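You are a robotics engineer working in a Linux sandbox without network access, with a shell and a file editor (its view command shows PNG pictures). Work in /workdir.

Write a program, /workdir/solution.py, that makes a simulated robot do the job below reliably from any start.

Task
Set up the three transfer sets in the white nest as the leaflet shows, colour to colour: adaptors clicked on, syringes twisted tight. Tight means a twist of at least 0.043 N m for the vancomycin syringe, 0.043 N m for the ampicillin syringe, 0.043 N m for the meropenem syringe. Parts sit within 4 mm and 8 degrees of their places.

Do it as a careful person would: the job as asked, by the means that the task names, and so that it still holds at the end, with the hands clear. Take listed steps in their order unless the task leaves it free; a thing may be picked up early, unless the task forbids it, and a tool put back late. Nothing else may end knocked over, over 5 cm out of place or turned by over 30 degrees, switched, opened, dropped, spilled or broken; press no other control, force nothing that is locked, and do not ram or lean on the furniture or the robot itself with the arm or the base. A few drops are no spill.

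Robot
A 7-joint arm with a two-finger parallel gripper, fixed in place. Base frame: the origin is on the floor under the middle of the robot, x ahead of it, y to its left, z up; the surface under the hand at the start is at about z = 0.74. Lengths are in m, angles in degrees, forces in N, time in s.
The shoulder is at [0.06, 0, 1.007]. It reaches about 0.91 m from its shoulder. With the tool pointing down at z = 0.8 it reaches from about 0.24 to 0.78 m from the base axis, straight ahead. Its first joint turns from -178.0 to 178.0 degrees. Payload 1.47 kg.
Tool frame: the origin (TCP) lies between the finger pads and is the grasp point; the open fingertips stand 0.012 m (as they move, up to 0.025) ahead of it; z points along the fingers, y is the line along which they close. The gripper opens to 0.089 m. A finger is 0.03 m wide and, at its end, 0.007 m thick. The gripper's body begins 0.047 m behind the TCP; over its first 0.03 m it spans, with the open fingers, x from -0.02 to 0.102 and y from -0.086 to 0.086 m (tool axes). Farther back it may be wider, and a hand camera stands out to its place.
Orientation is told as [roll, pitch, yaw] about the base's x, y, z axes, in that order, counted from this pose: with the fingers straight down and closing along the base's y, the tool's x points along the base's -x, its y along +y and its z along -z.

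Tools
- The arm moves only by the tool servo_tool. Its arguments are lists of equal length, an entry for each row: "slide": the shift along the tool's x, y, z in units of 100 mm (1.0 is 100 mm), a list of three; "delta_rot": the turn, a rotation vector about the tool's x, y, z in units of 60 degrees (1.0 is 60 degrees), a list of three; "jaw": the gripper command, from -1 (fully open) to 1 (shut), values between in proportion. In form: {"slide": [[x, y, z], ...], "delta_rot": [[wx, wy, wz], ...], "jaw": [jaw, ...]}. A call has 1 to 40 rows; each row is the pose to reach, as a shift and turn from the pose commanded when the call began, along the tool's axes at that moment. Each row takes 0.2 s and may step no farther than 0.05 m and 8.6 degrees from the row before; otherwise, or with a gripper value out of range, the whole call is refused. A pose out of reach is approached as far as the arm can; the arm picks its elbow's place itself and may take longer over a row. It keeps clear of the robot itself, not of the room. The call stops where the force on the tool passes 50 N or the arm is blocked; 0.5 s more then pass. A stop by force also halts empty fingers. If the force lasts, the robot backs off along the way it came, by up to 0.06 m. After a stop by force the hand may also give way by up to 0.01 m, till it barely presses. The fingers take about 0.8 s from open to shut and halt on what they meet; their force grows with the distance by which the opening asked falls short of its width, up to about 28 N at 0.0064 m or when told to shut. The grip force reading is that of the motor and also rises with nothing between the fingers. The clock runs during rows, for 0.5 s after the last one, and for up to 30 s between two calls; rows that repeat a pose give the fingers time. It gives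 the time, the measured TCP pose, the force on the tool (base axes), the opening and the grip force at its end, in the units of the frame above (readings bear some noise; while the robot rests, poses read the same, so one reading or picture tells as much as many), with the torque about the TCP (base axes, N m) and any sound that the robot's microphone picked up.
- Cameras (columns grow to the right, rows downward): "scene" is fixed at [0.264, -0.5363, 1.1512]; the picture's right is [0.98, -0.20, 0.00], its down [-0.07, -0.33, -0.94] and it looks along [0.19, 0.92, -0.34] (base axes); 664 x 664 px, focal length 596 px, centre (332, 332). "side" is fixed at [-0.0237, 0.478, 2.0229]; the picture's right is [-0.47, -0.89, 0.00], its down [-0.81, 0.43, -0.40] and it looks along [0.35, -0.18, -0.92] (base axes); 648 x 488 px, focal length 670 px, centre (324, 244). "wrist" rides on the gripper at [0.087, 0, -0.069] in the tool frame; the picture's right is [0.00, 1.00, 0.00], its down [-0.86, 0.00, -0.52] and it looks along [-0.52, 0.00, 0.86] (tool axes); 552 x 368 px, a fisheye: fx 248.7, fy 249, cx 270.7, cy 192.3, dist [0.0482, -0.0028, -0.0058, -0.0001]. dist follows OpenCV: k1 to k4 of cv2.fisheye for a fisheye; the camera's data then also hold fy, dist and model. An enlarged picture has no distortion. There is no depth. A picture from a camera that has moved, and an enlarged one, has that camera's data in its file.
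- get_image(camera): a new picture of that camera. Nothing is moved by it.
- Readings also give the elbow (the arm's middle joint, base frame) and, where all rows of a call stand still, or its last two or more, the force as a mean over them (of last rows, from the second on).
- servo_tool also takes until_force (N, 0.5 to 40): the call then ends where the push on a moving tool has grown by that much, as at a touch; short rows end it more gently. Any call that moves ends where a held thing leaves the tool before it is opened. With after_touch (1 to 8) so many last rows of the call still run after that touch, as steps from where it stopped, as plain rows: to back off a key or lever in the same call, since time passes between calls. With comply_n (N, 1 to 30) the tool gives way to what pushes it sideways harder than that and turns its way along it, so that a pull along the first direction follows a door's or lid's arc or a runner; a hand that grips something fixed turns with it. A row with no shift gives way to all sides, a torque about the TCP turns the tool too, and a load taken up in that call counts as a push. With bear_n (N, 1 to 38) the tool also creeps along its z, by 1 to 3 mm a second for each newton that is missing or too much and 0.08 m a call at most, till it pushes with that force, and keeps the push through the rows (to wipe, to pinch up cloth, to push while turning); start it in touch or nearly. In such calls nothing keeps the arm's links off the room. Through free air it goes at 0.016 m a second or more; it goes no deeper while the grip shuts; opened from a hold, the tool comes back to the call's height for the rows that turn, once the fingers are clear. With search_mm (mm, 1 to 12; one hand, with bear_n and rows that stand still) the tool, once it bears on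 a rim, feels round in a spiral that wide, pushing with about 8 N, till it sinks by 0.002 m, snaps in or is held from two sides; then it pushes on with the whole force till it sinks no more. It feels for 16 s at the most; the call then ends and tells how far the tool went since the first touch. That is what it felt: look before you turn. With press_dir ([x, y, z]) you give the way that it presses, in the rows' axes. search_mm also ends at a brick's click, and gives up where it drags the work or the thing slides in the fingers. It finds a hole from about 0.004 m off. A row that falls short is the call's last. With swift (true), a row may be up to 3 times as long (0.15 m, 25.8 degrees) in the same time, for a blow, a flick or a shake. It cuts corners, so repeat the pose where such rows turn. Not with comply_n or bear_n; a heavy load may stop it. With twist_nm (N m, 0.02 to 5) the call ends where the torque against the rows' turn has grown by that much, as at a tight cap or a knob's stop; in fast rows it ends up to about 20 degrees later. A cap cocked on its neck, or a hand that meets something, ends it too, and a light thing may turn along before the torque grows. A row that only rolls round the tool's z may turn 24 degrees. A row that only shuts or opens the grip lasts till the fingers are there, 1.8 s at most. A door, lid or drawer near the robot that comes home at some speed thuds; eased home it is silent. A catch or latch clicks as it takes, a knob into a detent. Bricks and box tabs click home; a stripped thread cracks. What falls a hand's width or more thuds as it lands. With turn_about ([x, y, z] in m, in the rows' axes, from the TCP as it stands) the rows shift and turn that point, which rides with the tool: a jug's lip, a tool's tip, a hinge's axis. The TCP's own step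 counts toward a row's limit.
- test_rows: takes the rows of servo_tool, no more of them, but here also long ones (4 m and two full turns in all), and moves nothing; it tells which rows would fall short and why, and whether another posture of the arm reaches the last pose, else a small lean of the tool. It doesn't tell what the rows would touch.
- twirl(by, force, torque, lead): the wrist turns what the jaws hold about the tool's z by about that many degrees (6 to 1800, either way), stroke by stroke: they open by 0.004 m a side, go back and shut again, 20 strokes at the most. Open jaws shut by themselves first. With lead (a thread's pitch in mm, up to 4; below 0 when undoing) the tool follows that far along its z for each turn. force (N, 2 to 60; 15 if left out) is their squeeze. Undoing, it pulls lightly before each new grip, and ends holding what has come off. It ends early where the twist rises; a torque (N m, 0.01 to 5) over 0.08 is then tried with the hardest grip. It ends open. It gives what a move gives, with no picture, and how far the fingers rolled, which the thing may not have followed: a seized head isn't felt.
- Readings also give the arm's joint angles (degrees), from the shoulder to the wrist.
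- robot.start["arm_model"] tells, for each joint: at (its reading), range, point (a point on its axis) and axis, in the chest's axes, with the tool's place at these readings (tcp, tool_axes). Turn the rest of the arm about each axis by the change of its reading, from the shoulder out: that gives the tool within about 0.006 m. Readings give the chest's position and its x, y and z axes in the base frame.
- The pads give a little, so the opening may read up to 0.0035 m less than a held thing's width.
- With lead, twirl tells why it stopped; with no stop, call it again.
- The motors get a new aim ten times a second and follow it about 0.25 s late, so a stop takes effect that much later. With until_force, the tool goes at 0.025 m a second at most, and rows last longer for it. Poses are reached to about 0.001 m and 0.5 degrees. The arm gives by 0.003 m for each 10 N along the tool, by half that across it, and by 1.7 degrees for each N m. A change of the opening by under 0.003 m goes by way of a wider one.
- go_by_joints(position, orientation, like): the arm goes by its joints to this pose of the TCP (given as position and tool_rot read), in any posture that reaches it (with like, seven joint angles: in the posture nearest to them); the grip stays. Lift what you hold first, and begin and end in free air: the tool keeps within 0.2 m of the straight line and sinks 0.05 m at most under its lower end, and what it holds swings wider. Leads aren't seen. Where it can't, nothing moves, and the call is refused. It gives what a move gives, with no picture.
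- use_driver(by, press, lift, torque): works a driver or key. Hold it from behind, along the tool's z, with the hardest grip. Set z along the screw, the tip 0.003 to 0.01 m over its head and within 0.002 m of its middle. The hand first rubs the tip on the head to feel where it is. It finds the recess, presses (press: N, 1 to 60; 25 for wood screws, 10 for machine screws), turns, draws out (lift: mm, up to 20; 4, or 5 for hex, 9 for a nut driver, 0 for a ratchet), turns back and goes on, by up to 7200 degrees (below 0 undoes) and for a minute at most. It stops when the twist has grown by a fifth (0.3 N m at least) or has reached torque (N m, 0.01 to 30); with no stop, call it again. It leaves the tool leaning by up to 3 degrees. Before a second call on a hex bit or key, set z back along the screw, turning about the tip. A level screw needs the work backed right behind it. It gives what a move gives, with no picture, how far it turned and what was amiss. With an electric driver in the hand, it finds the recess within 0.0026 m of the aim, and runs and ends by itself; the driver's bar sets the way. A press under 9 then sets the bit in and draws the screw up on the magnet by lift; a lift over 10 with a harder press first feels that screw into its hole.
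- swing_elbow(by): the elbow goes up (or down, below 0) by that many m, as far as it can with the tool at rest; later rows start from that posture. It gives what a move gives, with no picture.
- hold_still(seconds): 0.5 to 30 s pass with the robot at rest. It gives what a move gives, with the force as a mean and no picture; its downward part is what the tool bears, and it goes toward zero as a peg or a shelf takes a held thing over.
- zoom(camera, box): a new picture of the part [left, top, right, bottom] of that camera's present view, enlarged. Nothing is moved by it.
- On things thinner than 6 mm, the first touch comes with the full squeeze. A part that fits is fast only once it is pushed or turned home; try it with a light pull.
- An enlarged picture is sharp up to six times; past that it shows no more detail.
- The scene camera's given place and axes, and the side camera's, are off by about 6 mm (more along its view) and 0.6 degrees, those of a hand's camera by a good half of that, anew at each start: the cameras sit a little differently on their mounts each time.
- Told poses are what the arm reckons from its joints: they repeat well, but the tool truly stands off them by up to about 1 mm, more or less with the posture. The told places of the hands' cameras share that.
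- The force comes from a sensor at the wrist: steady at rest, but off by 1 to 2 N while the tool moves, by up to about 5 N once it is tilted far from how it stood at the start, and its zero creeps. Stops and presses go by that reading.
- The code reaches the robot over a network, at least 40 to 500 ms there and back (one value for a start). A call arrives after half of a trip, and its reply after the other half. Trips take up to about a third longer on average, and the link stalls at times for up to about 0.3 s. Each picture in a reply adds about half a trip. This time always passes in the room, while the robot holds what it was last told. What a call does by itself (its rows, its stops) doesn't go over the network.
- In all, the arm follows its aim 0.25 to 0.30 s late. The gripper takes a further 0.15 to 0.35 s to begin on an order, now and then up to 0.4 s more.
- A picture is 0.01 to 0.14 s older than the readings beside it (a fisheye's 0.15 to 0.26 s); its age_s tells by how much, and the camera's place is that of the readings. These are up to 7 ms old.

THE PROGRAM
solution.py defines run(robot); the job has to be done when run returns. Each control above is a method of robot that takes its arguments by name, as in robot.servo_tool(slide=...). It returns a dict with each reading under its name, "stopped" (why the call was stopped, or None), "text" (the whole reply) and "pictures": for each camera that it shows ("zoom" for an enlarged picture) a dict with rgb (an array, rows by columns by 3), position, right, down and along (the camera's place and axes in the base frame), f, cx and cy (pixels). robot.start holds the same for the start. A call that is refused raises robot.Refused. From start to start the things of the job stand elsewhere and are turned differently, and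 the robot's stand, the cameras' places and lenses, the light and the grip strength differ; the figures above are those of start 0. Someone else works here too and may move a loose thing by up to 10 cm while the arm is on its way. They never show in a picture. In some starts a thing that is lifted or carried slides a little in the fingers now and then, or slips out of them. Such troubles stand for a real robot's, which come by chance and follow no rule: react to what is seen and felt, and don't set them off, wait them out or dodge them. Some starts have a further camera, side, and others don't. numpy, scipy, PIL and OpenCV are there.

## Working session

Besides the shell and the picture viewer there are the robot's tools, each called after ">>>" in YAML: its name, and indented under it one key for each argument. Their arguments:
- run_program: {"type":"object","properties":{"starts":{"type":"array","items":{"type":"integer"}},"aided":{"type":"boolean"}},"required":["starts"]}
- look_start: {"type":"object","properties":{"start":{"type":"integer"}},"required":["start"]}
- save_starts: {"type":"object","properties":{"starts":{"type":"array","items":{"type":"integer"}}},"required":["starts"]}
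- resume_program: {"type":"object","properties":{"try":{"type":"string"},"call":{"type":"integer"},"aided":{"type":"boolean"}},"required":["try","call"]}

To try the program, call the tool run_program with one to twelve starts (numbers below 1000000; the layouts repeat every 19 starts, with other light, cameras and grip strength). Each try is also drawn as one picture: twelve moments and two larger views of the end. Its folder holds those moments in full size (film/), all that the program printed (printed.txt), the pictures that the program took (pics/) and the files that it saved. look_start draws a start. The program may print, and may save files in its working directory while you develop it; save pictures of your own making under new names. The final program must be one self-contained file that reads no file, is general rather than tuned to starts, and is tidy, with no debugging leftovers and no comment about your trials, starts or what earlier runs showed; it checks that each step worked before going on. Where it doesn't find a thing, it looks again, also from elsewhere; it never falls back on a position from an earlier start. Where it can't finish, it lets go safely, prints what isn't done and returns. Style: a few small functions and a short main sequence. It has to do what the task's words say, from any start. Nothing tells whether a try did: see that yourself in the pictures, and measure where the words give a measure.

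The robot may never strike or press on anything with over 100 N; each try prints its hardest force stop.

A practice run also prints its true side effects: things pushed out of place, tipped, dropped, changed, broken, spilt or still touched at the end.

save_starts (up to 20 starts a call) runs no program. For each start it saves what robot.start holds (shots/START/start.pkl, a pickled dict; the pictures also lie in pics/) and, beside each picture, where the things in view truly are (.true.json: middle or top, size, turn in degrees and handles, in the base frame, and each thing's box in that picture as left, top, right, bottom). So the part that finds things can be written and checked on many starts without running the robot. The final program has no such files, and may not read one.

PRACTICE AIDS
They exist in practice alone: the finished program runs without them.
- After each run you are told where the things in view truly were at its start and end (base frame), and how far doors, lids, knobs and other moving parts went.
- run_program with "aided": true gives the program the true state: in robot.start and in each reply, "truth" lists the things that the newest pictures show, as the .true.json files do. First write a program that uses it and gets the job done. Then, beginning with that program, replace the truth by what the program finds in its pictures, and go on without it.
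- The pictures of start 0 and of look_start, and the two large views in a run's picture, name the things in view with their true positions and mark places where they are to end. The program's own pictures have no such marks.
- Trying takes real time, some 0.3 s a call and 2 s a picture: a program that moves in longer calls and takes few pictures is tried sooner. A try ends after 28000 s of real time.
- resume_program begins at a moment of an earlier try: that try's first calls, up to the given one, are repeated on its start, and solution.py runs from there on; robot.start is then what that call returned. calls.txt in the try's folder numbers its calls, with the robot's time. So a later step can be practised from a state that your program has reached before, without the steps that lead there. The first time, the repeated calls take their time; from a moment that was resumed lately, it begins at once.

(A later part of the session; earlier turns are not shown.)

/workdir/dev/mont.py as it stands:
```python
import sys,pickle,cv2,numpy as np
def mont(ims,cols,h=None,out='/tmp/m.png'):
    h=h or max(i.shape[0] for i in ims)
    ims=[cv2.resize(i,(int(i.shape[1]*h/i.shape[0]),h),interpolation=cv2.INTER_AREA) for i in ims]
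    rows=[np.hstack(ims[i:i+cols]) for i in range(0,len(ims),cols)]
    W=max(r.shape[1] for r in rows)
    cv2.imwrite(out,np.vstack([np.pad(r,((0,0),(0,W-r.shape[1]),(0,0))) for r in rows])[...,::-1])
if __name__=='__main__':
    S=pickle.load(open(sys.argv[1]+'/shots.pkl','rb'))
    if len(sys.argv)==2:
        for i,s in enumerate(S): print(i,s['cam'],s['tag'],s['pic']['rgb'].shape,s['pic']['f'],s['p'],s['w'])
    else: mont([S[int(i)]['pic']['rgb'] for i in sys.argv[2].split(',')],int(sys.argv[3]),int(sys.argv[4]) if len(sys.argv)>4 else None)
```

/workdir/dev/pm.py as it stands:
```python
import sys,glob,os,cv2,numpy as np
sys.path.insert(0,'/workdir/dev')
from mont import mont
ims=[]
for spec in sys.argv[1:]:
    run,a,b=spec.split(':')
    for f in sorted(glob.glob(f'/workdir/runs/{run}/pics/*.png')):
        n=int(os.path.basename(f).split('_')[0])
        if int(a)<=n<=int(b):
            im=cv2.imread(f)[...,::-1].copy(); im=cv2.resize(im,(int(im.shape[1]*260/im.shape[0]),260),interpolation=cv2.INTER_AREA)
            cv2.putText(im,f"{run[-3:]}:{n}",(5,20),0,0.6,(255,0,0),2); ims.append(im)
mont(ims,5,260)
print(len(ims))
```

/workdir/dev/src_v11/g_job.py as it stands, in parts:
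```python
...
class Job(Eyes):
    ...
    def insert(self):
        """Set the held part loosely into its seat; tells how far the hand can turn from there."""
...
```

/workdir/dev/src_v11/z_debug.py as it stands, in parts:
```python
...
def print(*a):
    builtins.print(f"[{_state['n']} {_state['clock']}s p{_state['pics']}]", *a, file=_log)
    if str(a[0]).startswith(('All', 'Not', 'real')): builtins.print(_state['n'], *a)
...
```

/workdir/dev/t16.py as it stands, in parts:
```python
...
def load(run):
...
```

>>> run_program:
  starts: [143,144,145,146,147,148,149,150,151,152,153,154]
  aided: false

```text
start 143: the program ran to its end; ended at 939 s after 564 calls; force stops 0; side effects: none; picture: runs/043_start143/film.png
truly, at the start (base frame, m): vial nest middle [0.565, 0.086, 0.755], turned -104.0 degrees; open vancomycin vial middle [0.444, 0.116, 0.776], turned 109.0 degrees; open ampicillin vial middle [0.549, 0.498, 0.78], turned 106.0 degrees; open meropenem vial middle [0.383, 0.367, 0.776], turned -89.0 degrees; blue vial adaptor middle [0.435, 0.366, 0.764], turned 168.0 degrees; vancomycin syringe middle [0.561, 0.436, 0.803], turned -4.0 degrees; green vial adaptor middle [0.408, 0.463, 0.762], turned -9.0 degrees; ampicillin syringe middle [0.406, 0.31, 0.797], turned -66.0 degrees; red vial adaptor middle [0.638, 0.41, 0.758], turned -51.0 degrees; meropenem syringe middle [0.433, 0.517, 0.797], turned 37.0 degrees
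truly, at the end (base frame, m): vial nest middle [0.565, 0.086, 0.755], turned -104.0 degrees; open vancomycin vial middle [0.589, 0.158, 0.787], turned 53.0 degrees; open ampicillin vial middle [0.571, 0.085, 0.787], turned 16.0 degrees; open meropenem vial middle [0.554, 0.013, 0.787], turned 170.0 degrees; blue vial adaptor middle [0.589, 0.158, 0.832], turned 63.0 degrees; vancomycin syringe middle [0.589, 0.158, 0.9], turned -103.0 degrees; green vial adaptor middle [0.571, 0.085, 0.832], turned 116.0 degrees; ampicillin syringe middle [0.571, 0.085, 0.9], turned 77.0 degrees; red vial adaptor middle [0.554, 0.013, 0.832], turned -84.0 degrees; meropenem syringe middle [0.554, 0.012, 0.9], turned -103.0 degrees; transfer batch leaflet middle [0.763, 0.116, 0.873], turned -89.0 degrees; transfer set board middle [0.52, 0.375, 0.763], turned -90.0 degrees
Looking again: the red vial is not where it was thought to be.
The green syringe is tight: the last twist was 0.121 N m.
The blue syringe is tight: the last twist was 0.131 N m.
The red syringe is tight: the last twist was 0.120 N m.
All three sets are fitted and tight.

start 144: the program ran to its end; ended at 913 s after 563 calls; force stops 0; side effects: none; picture: runs/043_start144/film.png
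truly, at the start (base frame, m): vial nest middle [0.456, 0.408, 0.755], turned 146.0 degrees; open vancomycin vial middle [0.117, 0.366, 0.776], turned 179.0 degrees; open ampicillin vial middle [0.081, 0.712, 0.776], turned 36.0 degrees; open meropenem vial middle [0.018, 0.475, 0.776], turned 31.0 degrees; blue vial adaptor middle [0.356, 0.56, 0.758], turned 48.0 degrees; vancomycin syringe middle [0.013, 0.541, 0.797], turned -180.0 degrees; green vial adaptor middle [0.301, 0.409, 0.758], turned 18.0 degrees; ampicillin syringe middle [0.264, 0.526, 0.803], turned -5.0 degrees; red vial adaptor middle [0.195, 0.433, 0.764], turned -76.0 degrees; meropenem syringe middle [-0.006, 0.6, 0.797], turned 103.0 degrees; transfer set board middle [0.175, 0.52, 0.763], turned 0.0 degrees; transfer batch leaflet middle [0.396, 0.739, 0.873], turned -1.0 degrees
truly, at the end (base frame, m): vial nest middle [0.456, 0.408, 0.755], turned 146.0 degrees; open vancomycin vial middle [0.515, 0.361, 0.787], turned 87.0 degrees; open ampicillin vial middle [0.452, 0.404, 0.787], turned 126.0 degrees; open meropenem vial middle [0.39, 0.445, 0.787], turned -123.0 degrees; blue vial adaptor middle [0.515, 0.361, 0.832], turned -15.0 degrees; vancomycin syringe middle [0.514, 0.36, 0.9], turned -34.0 degrees; green vial adaptor middle [0.452, 0.404, 0.832], turned -139.0 degrees; ampicillin syringe middle [0.452, 0.404, 0.9], turned 146.0 degrees; red vial adaptor middle [0.39, 0.445, 0.832], turned -156.0 degrees; meropenem syringe middle [0.39, 0.445, 0.9], turned -34.0 degrees; transfer set board middle [0.175, 0.52, 0.763], turned 0.0 degrees
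Looking again: the fingers did not get hold of the green adaptor.
The green syringe is tight: the last twist was 0.122 N m.
The red syringe is tight: the last twist was 0.080 N m.
The blue syringe is tight: the last twist was 0.100 N m.
All three sets are fitted and tight.

start 145: the program ran to its end; ended at 1664 s after 1046 calls; force stops 0; side effects: dock adaptor1 on the floor; picture: runs/043_start145/film.png
truly, at the start (base frame, m): vial nest middle [0.616, 0.088, 0.755], turned -113.0 degrees; open vancomycin vial middle [0.469, 0.191, 0.776], turned 12.0 degrees; open ampicillin vial middle [0.631, 0.294, 0.779], turned -164.0 degrees; open meropenem vial middle [0.658, 0.602, 0.776], turned 112.0 degrees; blue vial adaptor middle [0.423, 0.46, 0.758], turned -65.0 degrees; vancomycin syringe middle [0.569, 0.263, 0.797], turned 97.0 degrees; green vial adaptor middle [0.554, 0.573, 0.758], turned 142.0 degrees; ampicillin syringe middle [0.397, 0.292, 0.797], turned 11.0 degrees; red vial adaptor middle [0.515, 0.367, 0.764], turned 21.0 degrees; meropenem syringe middle [0.413, 0.349, 0.797], turned 118.0 degrees
truly, at the end (base frame, m): vial nest middle [0.616, 0.088, 0.755], turned -113.0 degrees; open vancomycin vial middle [0.65, 0.155, 0.787], turned 19.0 degrees; open ampicillin vial middle [0.621, 0.086, 0.787], turned 174.0 degrees; open meropenem vial middle [0.592, 0.017, 0.787], turned 89.0 degrees; blue vial adaptor middle [0.65, 0.155, 0.832], turned -104.0 degrees; vancomycin syringe middle [0.569, 0.263, 0.797], turned 97.0 degrees; green vial adaptor middle [-0.141, 0.295, 0.011], turned -95.0 degrees; ampicillin syringe middle [0.397, 0.292, 0.797], turned 11.0 degrees; red vial adaptor middle [0.592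, 0.017, 0.832], turned -15.0 degrees; meropenem syringe middle [0.413, 0.349, 0.797], turned 118.0 degrees
Looking again: the green adaptor slipped out.
Looking again: the arm did not arrive (the held thing left the tool; the commanded pose is now the measured one).
Looking again: the green adaptor is not where it was thought to be.
Looking again: the green adaptor is not where it was thought to be.
Looking again: the green adaptor is not where it was thought to be.
Looking again: the green adaptor is not where it was thought to be.
Looking again: the green adaptor is not where it was thought to be.
Looking again: the green adaptor is not where it was thought to be.
Looking again: the green adaptor is not where it was thought to be.
Looking again: the green adaptor is not where it was thought to be.
Looking again: the green adaptor is not where it was thought to be.
Looking again: the green adaptor is not where it was thought to be.
Not done: green adaptor, blue syringe, green syringe, red syringe

start 146: the program ran to its end; ended at 955 s after 543 calls; force stops 0; side effects: none; picture: runs/043_start146/film.png
truly, at the start (base frame, m): vial nest middle [0.691, 0.005, 0.755], turned 123.0 degrees; open vancomycin vial middle [0.441, 0.298, 0.782], turned -127.0 degrees; open ampicillin vial middle [0.391, 0.379, 0.776], turned 4.0 degrees; open meropenem vial middle [0.49, 0.153, 0.782], turned -42.0 degrees; blue vial adaptor middle [0.384, 0.162, 0.758], turned 87.0 degrees; vancomycin syringe middle [0.451, 0.425, 0.797], turned 53.0 degrees; green vial adaptor middle [0.608, 0.385, 0.758], turned -163.0 degrees; ampicillin syringe middle [0.334, 0.309, 0.797], turned -157.0 degrees; red vial adaptor middle [0.541, 0.197, 0.764],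 turned 7.0 degrees; meropenem syringe middle [0.616, 0.327, 0.779], turned 28.0 degrees; transfer set board middle [0.491, 0.244, 0.763], turned -45.0 degrees
truly, at the end (base frame, m): vial nest middle [0.691, 0.005, 0.755], turned 123.0 degrees; open vancomycin vial middle [0.728, -0.061, 0.787], turned -115.0 degrees; open ampicillin vial middle [0.686, 0.002, 0.787], turned 106.0 degrees; open meropenem vial middle [0.645, 0.065, 0.787], turned -168.0 degrees; blue vial adaptor middle [0.728, -0.061, 0.832], turned 91.0 degrees; vancomycin syringe middle [0.728, -0.061, 0.9], turned -57.0 degrees; green vial adaptor middle [0.686, 0.002, 0.832], turned 66.0 degrees; ampicillin syringe middle [0.686, 0.002, 0.9], turned -57.0 degrees; red vial adaptor middle [0.645, 0.065, 0.832], turned -123.0 degrees; meropenem syringe middle [0.645, 0.065, 0.9], turned 123.0 degrees; transfer set board middle [0.491, 0.244, 0.763], turned -45.0 degrees
The green syringe is tight: the last twist was 0.129 N m.
The blue syringe is tight: the last twist was 0.140 N m.
The red syringe is tight: the last twist was 0.120 N m.
All three sets are fitted and tight.

start 147: the program ran to its end; ended at 1234 s after 624 calls; force stops 0; side effects: none; picture: runs/043_start147/film.png
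truly, at the start (base frame, m): vial nest middle [0.496, 0.473, 0.755], turned -121.0 degrees; open vancomycin vial middle [0.002, 0.407, 0.78], turned -134.0 degrees; open ampicillin vial middle [0.084, 0.729, 0.776], turned 139.0 degrees; open meropenem vial middle [0.189, 0.329, 0.776], turned 97.0 degrees; blue vial adaptor middle [0.317, 0.308, 0.758], turned 156.0 degrees; vancomycin syringe middle [0.336, 0.432, 0.797], turned -51.0 degrees; green vial adaptor middle [-0.01, 0.611, 0.758], turned 102.0 degrees; ampicillin syringe middle [0.078, 0.335, 0.797], turned 177.0 degrees; red vial adaptor middle [0.272, 0.565, 0.758], turned 128.0 degrees; meropenem syringe middle [0.348, 0.561, 0.797], turned -7.0 degrees
truly, at the end (base frame, m): vial nest middle [0.496, 0.473, 0.755], turned -121.0 degrees; open vancomycin vial middle [0.54, 0.535, 0.787], turned 64.0 degrees; open ampicillin vial middle [0.502, 0.47, 0.787], turned -7.0 degrees; open meropenem vial middle [0.464, 0.405, 0.787], turned -33.0 degrees; blue vial adaptor middle [0.54, 0.535, 0.832], turned 66.0 degrees; vancomycin syringe middle [0.54, 0.535, 0.9], turned 60.0 degrees; green vial adaptor middle [0.502, 0.47, 0.832], turned -48.0 degrees; ampicillin syringe middle [0.502, 0.471, 0.9], turned 60.0 degrees; red vial adaptor middle [0.464, 0.405, 0.832], turned -82.0 degrees; meropenem syringe middle [0.464, 0.405, 0.9], turned -120.0 degrees
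The blue syringe is tight: the last twist was 0.105 N m.
The red syringe is tight: the last twist was 0.129 N m.
The green syringe is tight: the last twist was 0.120 N m.
All three sets are fitted and tight.

start 148: the program ran to its end; ended at 1265 s after 645 calls; force stops 0; side effects: none; picture: runs/043_start148/film.png
truly, at the start (base frame, m): vial nest middle [0.69, -0.04, 0.755], turned -90.0 degrees; open vancomycin vial middle [0.6, -0.042, 0.776], turned -108.0 degrees; open ampicillin vial middle [0.766, -0.069, 0.776], turned 0.0 degrees; open meropenem vial middle [0.529, 0.302, 0.776], turned 76.0 degrees; blue vial adaptor middle [0.596, 0.015, 0.758], turned -30.0 degrees; vancomycin syringe middle [0.881, 0.294, 0.797], turned 125.0 degrees; green vial adaptor middle [0.64, 0.406, 0.758], turned 167.0 degrees; ampicillin syringe middle [0.623, 0.047, 0.754], turned 107.0 degrees; red vial adaptor middle [0.765, 0.383, 0.758], turned -59.0 degrees; meropenem syringe middle [0.532, 0.23, 0.797], turned -116.0 degrees
truly, at the end (base frame, m): vial nest middle [0.69, -0.04, 0.755], turned -90.0 degrees; open vancomycin vial middle [0.697, 0.036, 0.787], turned 178.0 degrees; open ampicillin vial middle [0.697, -0.039, 0.787], turned -100.0 degrees; open meropenem vial middle [0.697, -0.114, 0.787], turned -159.0 degrees; blue vial adaptor middle [0.697, 0.036, 0.832], turned -89.0 degrees; vancomycin syringe middle [0.697, 0.036, 0.9], turned -90.0 degrees; green vial adaptor middle [0.697, -0.039, 0.832], turned -29.0 degrees; ampicillin syringe middle [0.697, -0.039, 0.9], turned -90.0 degrees; red vial adaptor middle [0.697, -0.114, 0.832], turned 61.0 degrees; meropenem syringe middle [0.697, -0.114, 0.9],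 turned -90.0 degrees
Looking again: the red vial is not where it was thought to be.
The red syringe is tight: the last twist was 0.089 N m.
The green syringe is tight: the last twist was 0.098 N m.
The blue syringe is tight: the last twist was 0.089 N m.
All three sets are fitted and tight.

start 149: the program ran to its end; ended at 1070 s after 591 calls; force stops 0; side effects: none; picture: runs/043_start149/film.png
truly, at the start (base frame, m): vial nest middle [0.597, 0.15, 0.755], turned 35.0 degrees; open vancomycin vial middle [0.466, 0.328, 0.78], turned 163.0 degrees; open ampicillin vial middle [0.495, 0.194, 0.776], turned 143.0 degrees; open meropenem vial middle [0.255, 0.409, 0.782], turned -117.0 degrees; blue vial adaptor middle [0.554, 0.323, 0.758], turned -15.0 degrees; vancomycin syringe middle [0.248, 0.499, 0.797], turned -122.0 degrees; green vial adaptor middle [0.436, 0.558, 0.758], turned -122.0 degrees; ampicillin syringe middle [0.403, 0.175, 0.797], turned -120.0 degrees; red vial adaptor middle [0.358, 0.572, 0.758], turned -13.0 degrees; meropenem syringe middle [0.327, 0.275, 0.803], turned -70.0 degrees; transfer set board middle [0.35, 0.385, 0.763], turned -45.0 degrees
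truly, at the end (base frame, m): vial nest middle [0.597, 0.15, 0.755], turned 35.0 degrees; open vancomycin vial middle [0.532, 0.113, 0.787], turned 19.0 degrees; open ampicillin vial middle [0.594, 0.156, 0.787], turned 33.0 degrees; open meropenem vial middle [0.656, 0.198, 0.787], turned 101.0 degrees; blue vial adaptor middle [0.532, 0.113, 0.832], turned -101.0 degrees; vancomycin syringe middle [0.532, 0.113, 0.9], turned 35.0 degrees; green vial adaptor middle [0.594, 0.156, 0.832], turned 94.0 degrees; ampicillin syringe middle [0.594, 0.156, 0.9], turned 35.0 degrees; red vial adaptor middle [0.656, 0.198, 0.832], turned -160.0 degrees; meropenem syringe middle [0.656, 0.198, 0.9], turned 35.0 degrees; transfer batch leaflet middle [0.689, 0.398, 0.873], turned -47.0 degrees; transfer set board middle [0.35, 0.385, 0.763], turned -45.0 degrees
The green syringe is tight: the last twist was 0.130 N m.
The red syringe is tight: the last twist was 0.080 N m.
The blue syringe is tight: the last twist was 0.110 N m.
All three sets are fitted and tight.

start 150: the program ran to its end; ended at 1021 s after 602 calls; force stops 0; side effects: none; picture: runs/043_start150/film.png
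truly, at the start (base frame, m): vial nest middle [0.522, -0.001, 0.755], turned 97.0 degrees; open vancomycin vial middle [0.361, 0.373, 0.776], turned -45.0 degrees; open ampicillin vial middle [0.404, 0.23, 0.78], turned 59.0 degrees; open meropenem vial middle [0.601, 0.159, 0.761], turned -169.0 degrees; blue vial adaptor middle [0.414, 0.471, 0.758], turned 2.0 degrees; vancomycin syringe middle [0.619, 0.076, 0.797], turned 159.0 degrees; green vial adaptor middle [0.415, 0.153, 0.758], turned -98.0 degrees; ampicillin syringe middle [0.408, 0.091, 0.797], turned -11.0 degrees; red vial adaptor middle [0.586, 0.486, 0.758], turned -105.0 degrees; meropenem syringe middle [0.491, 0.335, 0.803], turned -173.0 degrees; transfer set board middle [0.52, 0.326, 0.763], turned -90.0 degrees
truly, at the end (base frame, m): vial nest middle [0.522, -0.001, 0.755], turned 97.0 degrees; open vancomycin vial middle [0.525, -0.077, 0.787], turned -157.0 degrees; open ampicillin vial middle [0.517, -0.002, 0.787], turned 148.0 degrees; open meropenem vial middle [0.507, 0.072, 0.787], turned -178.0 degrees; blue vial adaptor middle [0.525, -0.077, 0.832], turned -97.0 degrees; vancomycin syringe middle [0.525, -0.077, 0.9], turned 97.0 degrees; green vial adaptor middle [0.517, -0.002, 0.832], turned 0.0 degrees; ampicillin syringe middle [0.516, -0.002, 0.9], turned 97.0 degrees; red vial adaptor middle [0.507, 0.072, 0.832], turned -176.0 degrees; meropenem syringe middle [0.507, 0.072, 0.9], turned 97.0 degrees; transfer batch leaflet middle [0.77, 0.1, 0.873], turned -90.0 degrees
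Looking again: the fingers did not get hold of the red adaptor.
The green syringe is tight: the last twist was 0.080 N m.
The blue syringe is tight: the last twist was 0.089 N m.
The red syringe is tight: the last twist was 0.098 N m.
All three sets are fitted and tight.

start 151: the program ran to its end; ended at 1047 s after 635 calls; force stops 0; side effects: none; picture: runs/043_start151/film.png
truly, at the start (base frame, m): vial nest middle [0.351, 0.326, 0.755], turned -126.0 degrees; open vancomycin vial middle [-0.014, 0.696, 0.776], turned 169.0 degrees; open ampicillin vial middle [0.282, 0.501, 0.776], turned 120.0 degrees; open meropenem vial middle [-0.032, 0.582, 0.776], turned -158.0 degrees; blue vial adaptor middle [0.246, 0.37, 0.758], turned 6.0 degrees; vancomycin syringe middle [0.116, 0.656, 0.804], turned 40.0 degrees; green vial adaptor middle [0.208, 0.414, 0.758], turned 108.0 degrees; ampicillin syringe middle [0.195, 0.78, 0.75], turned -15.0 degrees; red vial adaptor middle [0.062, 0.482, 0.758], turned 104.0 degrees; meropenem syringe middle [0.023, 0.521, 0.797], turned -165.0 degrees; transfer set board middle [0.138, 0.597, 0.763], turned -45.0 degrees
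truly, at the end (base frame, m): vial nest middle [0.351, 0.326, 0.755], turned -126.0 degrees; open vancomycin vial middle [0.4, 0.384, 0.787], turned 23.0 degrees; open ampicillin vial middle [0.357, 0.324, 0.787], turned 13.0 degrees; open meropenem vial middle [0.313, 0.262, 0.787], turned 51.0 degrees; blue vial adaptor middle [0.4, 0.384, 0.832], turned -114.0 degrees; vancomycin syringe middle [0.4, 0.384, 0.9], turned -125.0 degrees; green vial adaptor middle [0.357, 0.324, 0.832], turned -3.0 degrees; ampicillin syringe middle [0.356, 0.323, 0.9], turned -126.0 degrees; red vial adaptor middle [0.313, 0.262, 0.832], turned 69.0 degrees; meropenem syringe middle [0.313, 0.262, 0.9], turned 55.0 degrees; transfer batch leaflet middle [0.473, 0.598, 0.873], turned -40.0 degrees
The red syringe is tight: the last twist was 0.079 N m.
The blue syringe is tight: the last twist was 0.091 N m.
The green syringe is tight: the last twist was 0.101 N m.
All three sets are fitted and tight.

start 152: the program ran to its end; ended at 1289 s after 716 calls; force stops 0; side effects: none; picture: runs/043_start152/film.png
truly, at the start (base frame, m): vial nest middle [0.468, 0.022, 0.755], turned -176.0 degrees; open vancomycin vial middle [0.429, 0.159, 0.776], turned -133.0 degrees; open ampicillin vial middle [0.428, 0.531, 0.776], turned -113.0 degrees; open meropenem vial middle [0.551, 0.163, 0.776], turned -167.0 degrees; blue vial adaptor middle [0.333, 0.262, 0.758], turned -158.0 degrees; vancomycin syringe middle [0.625, 0.53, 0.797], turned 11.0 degrees; green vial adaptor middle [0.422, 0.423, 0.764], turned 21.0 degrees; ampicillin syringe middle [0.717, 0.473, 0.797], turned -167.0 degrees; red vial adaptor middle [0.634, 0.315, 0.761], turned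 115.0 degrees; meropenem syringe middle [0.464, 0.314, 0.803], turned -169.0 degrees; transfer batch leaflet middle [0.762, 0.141, 0.873], turned -90.0 degrees; transfer set board middle [0.52, 0.375, 0.763], turned -90.0 degrees
truly, at the end (base frame, m): vial nest middle [0.468, 0.022, 0.755], turned -176.0 degrees; open vancomycin vial middle [0.544, 0.022, 0.787], turned 88.0 degrees; open ampicillin vial middle [0.469, 0.017, 0.787], turned 105.0 degrees; open meropenem vial middle [0.394, 0.011, 0.787], turned 51.0 degrees; blue vial adaptor middle [0.544, 0.022, 0.832], turned 42.0 degrees; vancomycin syringe middle [0.544, 0.022, 0.9], turned -175.0 degrees; green vial adaptor middle [0.469, 0.017, 0.832], turned -125.0 degrees; ampicillin syringe middle [0.469, 0.017, 0.9], turned 4.0 degrees; red vial adaptor middle [0.394, 0.011, 0.832], turned -179.0 degrees; meropenem syringe middle [0.394, 0.011, 0.9], turned 4.0 degrees; transfer batch leaflet middle [0.762, 0.141, 0.873], turned -90.0 degrees
The red syringe is tight: the last twist was 0.110 N m.
The blue syringe is tight: the last twist was 0.140 N m.
Looking again: the green syringe did not go into its place.
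The green syringe is tight: the last twist was 0.091 N m.
All three sets are fitted and tight.

start 153: the program ran to its end; ended at 1015 s after 530 calls; force stops 0; side effects: none; picture: runs/043_start153/film.png
truly, at the start (base frame, m): vial nest middle [0.728, 0.012, 0.755], turned -101.0 degrees; open vancomycin vial middle [0.406, 0.124, 0.776], turned -52.0 degrees; open ampicillin vial middle [0.567, 0.092, 0.776], turned 103.0 degrees; open meropenem vial middle [0.355, 0.243, 0.782], turned 65.0 degrees; blue vial adaptor middle [0.461, 0.419, 0.758], turned -135.0 degrees; vancomycin syringe middle [0.447, 0.083, 0.797], turned 20.0 degrees; green vial adaptor middle [0.61, 0.447, 0.758], turned 99.0 degrees; ampicillin syringe middle [0.398, 0.402, 0.797], turned 43.0 degrees; red vial adaptor middle [0.525, -0.02, 0.758], turned -158.0 degrees; meropenem syringe middle [0.513, 0.378, 0.797], turned 19.0 degrees; transfer set board middle [0.491, 0.244, 0.763], turned -45.0 degrees
truly, at the end (base frame, m): vial nest middle [0.728, 0.012, 0.755], turned -101.0 degrees; open vancomycin vial middle [0.748, 0.085, 0.787], turned -77.0 degrees; open ampicillin vial middle [0.734, 0.011, 0.787], turned 33.0 degrees; open meropenem vial middle [0.719, -0.062, 0.787], turned 10.0 degrees; blue vial adaptor middle [0.748, 0.085, 0.832], turned -13.0 degrees; vancomycin syringe middle [0.748, 0.085, 0.9], turned -101.0 degrees; green vial adaptor middle [0.734, 0.011, 0.832], turned 148.0 degrees; ampicillin syringe middle [0.734, 0.011, 0.9], turned -101.0 degrees; red vial adaptor middle [0.719, -0.062, 0.832], turned 144.0 degrees; meropenem syringe middle [0.719, -0.062, 0.9], turned -101.0 degrees; transfer set board middle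 [0.491, 0.244, 0.763], turned -45.0 degrees
The blue syringe is tight: the last twist was 0.091 N m.
The green syringe is tight: the last twist was 0.100 N m.
The red syringe is tight: the last twist was 0.099 N m.
All three sets are fitted and tight.

start 154: the program ran to its end; ended at 829 s after 499 calls; force stops 0; side effects: none; picture: runs/043_start154/film.png
truly, at the start (base frame, m): vial nest middle [0.559, -0.311, 0.755], turned -119.0 degrees; open vancomycin vial middle [0.426, 0.189, 0.776], turned -98.0 degrees; open ampicillin vial middle [0.74, 0.082, 0.776], turned 124.0 degrees; open meropenem vial middle [0.497, -0.126, 0.776], turned -178.0 degrees; blue vial adaptor middle [0.383, 0.128, 0.758], turned 87.0 degrees; vancomycin syringe middle [0.638, -0.011, 0.797], turned 146.0 degrees; green vial adaptor middle [0.561, 0.005, 0.764], turned -23.0 degrees; ampicillin syringe middle [0.514, 0.208, 0.797], turned -42.0 degrees; red vial adaptor middle [0.467, 0.054, 0.764], turned -84.0 degrees; meropenem syringe middle [0.402, -0.192, 0.797], turned 133.0 degrees
truly, at the end (base frame, m): vial nest middle [0.559, -0.311, 0.755], turned -119.0 degrees; open vancomycin vial middle [0.602, -0.249, 0.787], turned 144.0 degrees; open ampicillin vial middle [0.564, -0.314, 0.787], turned 6.0 degrees; open meropenem vial middle [0.528, -0.38, 0.787], turned -35.0 degrees; blue vial adaptor middle [0.602, -0.249, 0.832], turned -2.0 degrees; vancomycin syringe middle [0.601, -0.249, 0.9], turned -119.0 degrees; green vial adaptor middle [0.564, -0.314, 0.832], turned -110.0 degrees; ampicillin syringe middle [0.564, -0.314, 0.9], turned -119.0 degrees; red vial adaptor middle [0.528, -0.38, 0.832], turned 35.0 degrees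; meropenem syringe middle [0.528, -0.379, 0.9], turned -119.0 degrees; transfer batch leaflet middle [0.77, -0.2, 0.873], turned -90.0 degrees; transfer set board middle [0.52, 0.025, 0.763], turned -90.0 degrees
The red syringe is tight: the last twist was 0.109 N m.
The green syringe is tight: the last twist was 0.090 N m.
The blue syringe is tight: the last twist was 0.110 N m.
All three sets are fitted and tight.
```

```bash
cd /workdir; R=runs/043_start145; grep -n get_image $R/calls.txt | awk -F'[: ]' 'NR==1||$2-p>12{printf "%s(%ss) ",$2,$3}{p=$2}' | cut -c1-100; echo; n=$(grep -n get_image $R/calls.txt | awk -F'[: ]' '$2-p>12{c++; if(c==2){print $2; exit}}{p=$2}'); sed -n $((n-11)),$((n))p $R/calls.txt | tr '\n' ';'; echo; grep -H "left the" runs/0[2-3]*/log.txt | grep -v Looking | cut -c1-110 | head -20; python3 - <<'E'
import glob,os,sys,cv2
sys.path.insert(0,'/workdir/dev')
from mont import mont
fs=sorted(glob.glob('/workdir/runs/043_start145/pics/*.png'),key=lambda f:int(os.path.basename(f).split('_')[0]))
sc=[i for i,f in enumerate(fs) if 'scene' in f]
ims=[cv2.imread(fs[i])[...,::-1] for i in (sc[2],sc[3]-1,sc[3])]
mont(ims,3,330)
E
```

```text
4(3.9s) 252(379.0s) 354(548.2s) 452(728.6s) 519(833.0s) 588(938.8s) 664(1056.7s) 752(1193.5s) 819(12

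343 525.1 s hold_still;344 525.2 s zoom;345 527.9 s go_by_joints;346 529.0 s hold_still;347 529.1 s zoom;348 537.2 s go_by_joints;349 538.3 s hold_still;350 538.4 s zoom;351 541.3 s go_by_joints;352 542.5 s hold_still;353 542.6 s zoom;354 548.2 s get_image;
runs/023_start21/log.txt:[406 721.2s p106]      * go_by_joints the held thing left the tool; the commanded pos
runs/023_start33/log.txt:[67 100.6s p19]      * go_by_joints the held thing left the tool; the commanded pose 
runs/023_start35/log.txt:[708 1421.1s p181]      * go_by_joints the held thing left the tool; the commanded po
runs/027_start20/log.txt:[65 107.7s p19]      * go_by_joints the held thing left the tool; the commanded pose 
runs/032_start38/log.txt:[240 397.4s p69]      * go_by_joints the held thing left the tool; the commanded pose
runs/032_start38/log.txt:[243 400.1s p70]      * go_by_joints the held thing left the tool; the commanded pose
runs/032_start41/log.txt:[133 217.8s p37]      * servo_tool stopped in row 4: the held thing left the tool; th
runs/032_start46/log.txt:[71 127.0s p21]      * servo_tool stopped in row 4: the held thing left the tool; the
runs/033_start55/log.txt:[291 469.3s p72]      * go_by_joints the held thing left the tool; the commanded pose
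runs/034_start59/log.txt:[67 116.9s p19]      * servo_tool stopped in row 4: the held thing left the tool; the
runs/034_start65/log.txt:[281 473.4s p71]      * go_by_joints the held thing left the tool; the commanded pose
runs/034_start67/log.txt:[67 105.1s p19]      * go_by_joints the held thing left the tool; the commanded pose 
runs/035_start75/log.txt:[114 191.4s p31]      * servo_tool stopped in row 4: the held thing left the tool; th
runs/035_start75/log.txt:[194 314.0s p54]      * go_by_joints the held thing left the tool; the commanded pose
runs/035_start75/log.txt:[811 1292.7s p207]      * go_by_joints the held thing left the tool; the commanded po
runs/035_start89/log.txt:[138 219.2s p39]      * servo_tool stopped in row 4: the held thing left the tool; th
```

View /tmp/m.png

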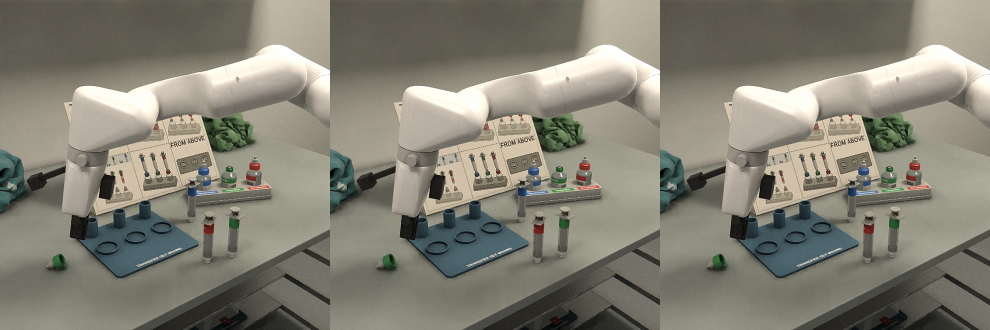

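```bash
cd /workdir; R=runs/043_start145; sed -n 243,262p $R/calls.txt | tr '\n' ';'; echo; ls $R/pics | grep scene.png | sort -n | tr '\n' ' '; python3 - <<'E'
import glob,os,sys,cv2
sys.path.insert(0,'/workdir/dev')
from mont import mont
fs=sorted(glob.glob('/workdir/runs/043_start145/pics/*.png'),key=lambda f:int(os.path.basename(f).split('_')[0]))
sc=[i for i,f in enumerate(fs) if 'scene' in f]
ims=[]
for f in fs[sc[2]+1:]:
    if len(ims)<4 and 'scene' in f or False:
        im=cv2.imread(f)[...,::-1]; h,w=im.shape[:2]; im=im[int(.45*h):,:].copy(); cv2.putText(im,os.path.basename(f)[:3],(5,30),0,1,(255,0,0),2); ims.append(im)
mont(ims,4,180)
E
```

```text
243 368.7 s go_by_joints;244 369.8 s hold_still;245 369.9 s zoom;246 371.3 s servo_tool;247 373.7 s servo_tool;248 375.1 s servo_tool;249 376.2 s hold_still;250 377.7 s servo_tool;251 378.8 s hold_still;252 379.0 s get_image;253 379.9 s go_by_joints;254 381.0 s hold_still;255 381.1 s get_image;256 384.4 s go_by_joints;257 385.4 s hold_still;258 385.5 s get_image;259 387.1 s go_by_joints;260 388.2 s hold_still;261 388.3 s get_image;262 389.7 s go_by_joints;
000_scene.png 004_scene.png 287_scene.png 290_scene.png 395_scene.png 498_scene.png 567_scene.png 638_scene.png 716_scene.png 806_scene.png 874_scene.png 941_scene.png 1018_scene.png 
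```

View /tmp/m.png

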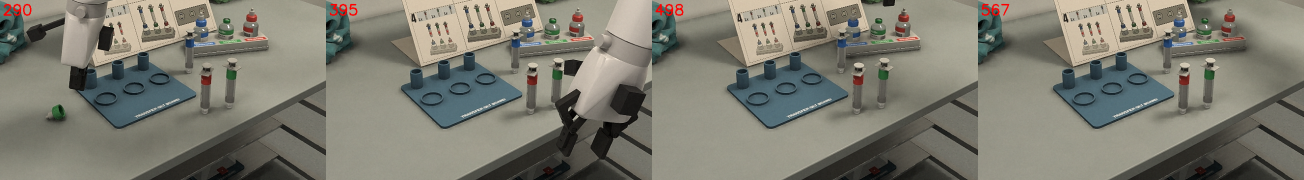

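```bash
cd /workdir; ls runs/043_start145/pics | grep png | sort -n | awk -F_ '$1>280&&$1<396{printf "%s%s ",$1,substr($2,1,1)}'; python3 - <<'E'
import glob,os,sys,cv2
sys.path.insert(0,'/workdir/dev')
from mont import mont
fs=sorted(glob.glob('/workdir/runs/043_start145/pics/*_wrist.png'),key=lambda f:int(os.path.basename(f).split('_')[0]))
fs=[f for f in fs if 290<int(os.path.basename(f).split('_')[0])<395]
ims=[]
for f in [fs[i] for i in (0,1,-6,-5,-4,-3)]:
    im=cv2.imread(f)[...,::-1].copy(); cv2.putText(im,os.path.basename(f)[:3],(5,30),0,1,(255,0,0),2); ims.append(im)
mont(ims,3,240)
E
```

```text
287s 290s 293w 296w 299w 302w 305w 308w 312w 315w 318w 321w 324w 327w 330w 334w 337w 341z 344z 348z 351z 354z 357z 361z 365z 376z 384z 387z 391z 394z 395s 
```

View /tmp/m.png

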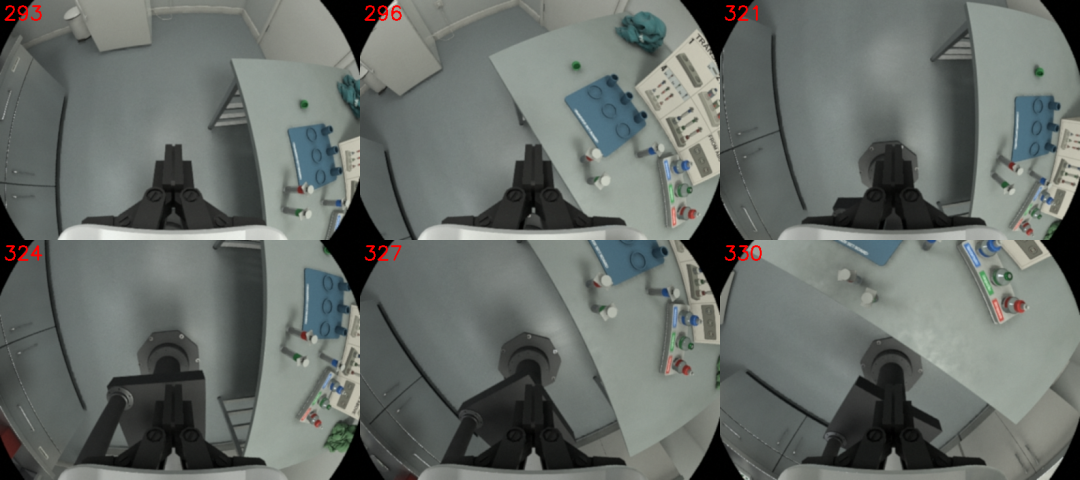

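```bash
cd /workdir; sed -n 308,342p runs/043_start145/calls.txt | awk '{printf "%s:%s:%s ",$1,$2,substr($4,1,4)}'; python3 - <<'E'
import glob,os,sys,cv2
sys.path.insert(0,'/workdir/dev')
from mont import mont
ims=[]
for n in (357,361,365,376,384,387):
    im=cv2.imread(f'/workdir/runs/043_start145/pics/{n}_zoom.png')[...,::-1].copy(); im=cv2.resize(im,(int(im.shape[1]*200/im.shape[0]),200)); cv2.putText(im,str(n),(5,20),0,.7,(255,0,0),2); ims.append(im)
mont(ims,6,200)
E
```

```text
308:447.5:go_b 309:448.6:hold 310:448.7:zoom 311:453.6:go_b 312:454.7:hold 313:454.8:zoom 314:457.5:go_b 315:458.6:hold 316:458.7:zoom 317:467.2:go_b 318:468.3:hold 319:468.4:zoom 320:473.6:go_b 321:474.7:hold 322:474.8:zoom 323:477.2:serv 324:479.6:go_b 325:480.7:hold 326:480.8:zoom 327:482.2:serv 328:484.6:serv 329:486.1:serv 330:487.1:hold 331:488.7:serv 332:489.8:hold 333:506.8:go_b 334:507.8:go_b 335:508.9:hold 336:509.0:zoom 337:512.6:serv 338:515.4:serv 339:516.9:serv 340:518.5:serv 341:520.0:serv 342:524.0:go_b 
```

View /tmp/m.png

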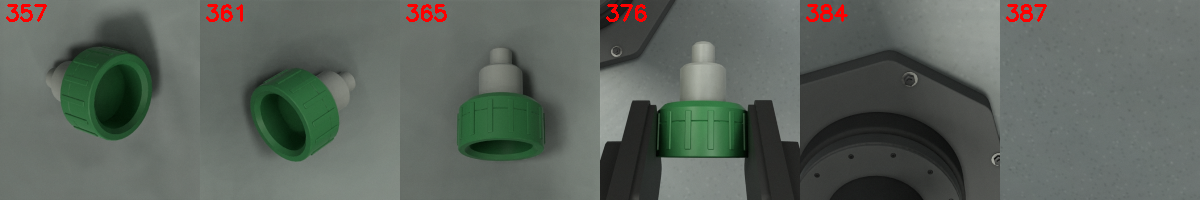

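```bash
cd /workdir; python3 - <<'E'
import json,glob,os,pickle,numpy as np
for r,ns in (('043_start145',('000_wrist','376_zoom')),('041_start124',('000_wrist',))):
    for n in ns:
        j=json.load(open(f'runs/{r}/pics/{n}.json')); print(r,n,np.round(j['position'],3),np.round(j['along'],2))
for n in range(19):
    s=pickle.load(open(f'shots/{n}/start.pkl','rb')); print(n,np.round(s['position'],2),end='; ')
print()
fs=sorted(glob.glob('runs/041_start124/pics/*_zoom.json'),key=lambda f:int(os.path.basename(f).split('_')[0]))
print([(os.path.basename(f)[:3],*np.round(json.load(open(f))['position'],2).tolist()) for f in fs if 505<int(os.path.basename(f).split('_')[0])<564])
E
```

```text
043_start145 000_wrist [0.046 0.442 1.085] [ 0.52  0.   -0.86]
043_start145 376_zoom [0.209 0.479 0.938] [-0.21 -0.12 -0.97]Traceback (most recent call last):
  File "<stdin>", line 4, in <module>
FileNotFoundError: [Errno 2] No such file or directory: 'runs/041_start124/pics/000_wrist.json'
```

```bash
cd /workdir; python3 - <<'E'
import json,glob,os,pickle,numpy as np
for n in range(19):
    s=pickle.load(open(f'shots/{n}/start.pkl','rb')); print(n,np.round(s['position'],2),end='; ')
print()
fs=sorted(glob.glob('runs/041_start124/pics/*_zoom.json'),key=lambda f:int(os.path.basename(f).split('_')[0]))
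print([(os.path.basename(f)[:3],*np.round(json.load(open(f))['position'],2).tolist()) for f in fs if 535<int(os.path.basename(f).split('_')[0])<564])
E
python3 dev/pm.py 041_start124:535:563 >/dev/null; python3 -c "
import cv2; i=cv2.imread('/tmp/m.png'); cv2.imwrite('/tmp/m.png',cv2.resize(i,None,fx=.55,fy=.55))"
```

```text
0 [0.39 0.13 1.1 ]; 1 [ 0.44 -0.15  1.04]; 2 [0.39 0.03 1.09]; 3 [0.47 0.09 0.99]; 4 [0.23 0.4  1.04]; 5 [ 0.38 -0.09  1.08]; 6 [-0.02  0.48  1.01]; 7 [0.44 0.13 1.01]; 8 [ 0.42 -0.15  1.07]; 9 [ 0.46 -0.07  1.02]; 10 [0.37 0.13 1.  ]; 11 [-0.04  0.37  1.05]; 12 [ 0.45 -0.09  1.  ]; 13 [0.44 0.13 1.03]; 14 [-0.07  0.39  1.06]; 15 [ 0.41 -0.16  1.05]; 16 [ 0.46 -0.08  1.01]; 17 [0.18 0.5  1.  ]; 18 [0.04 0.52 1.05]; 
[('545', 0.2, 0.4, 0.9), ('554', 0.31, 0.52, 0.93), ('557', 0.33, 0.35, 0.92), ('560', 0.32, 0.52, 0.93), ('563', 0.33, 0.35, 0.92)]
```

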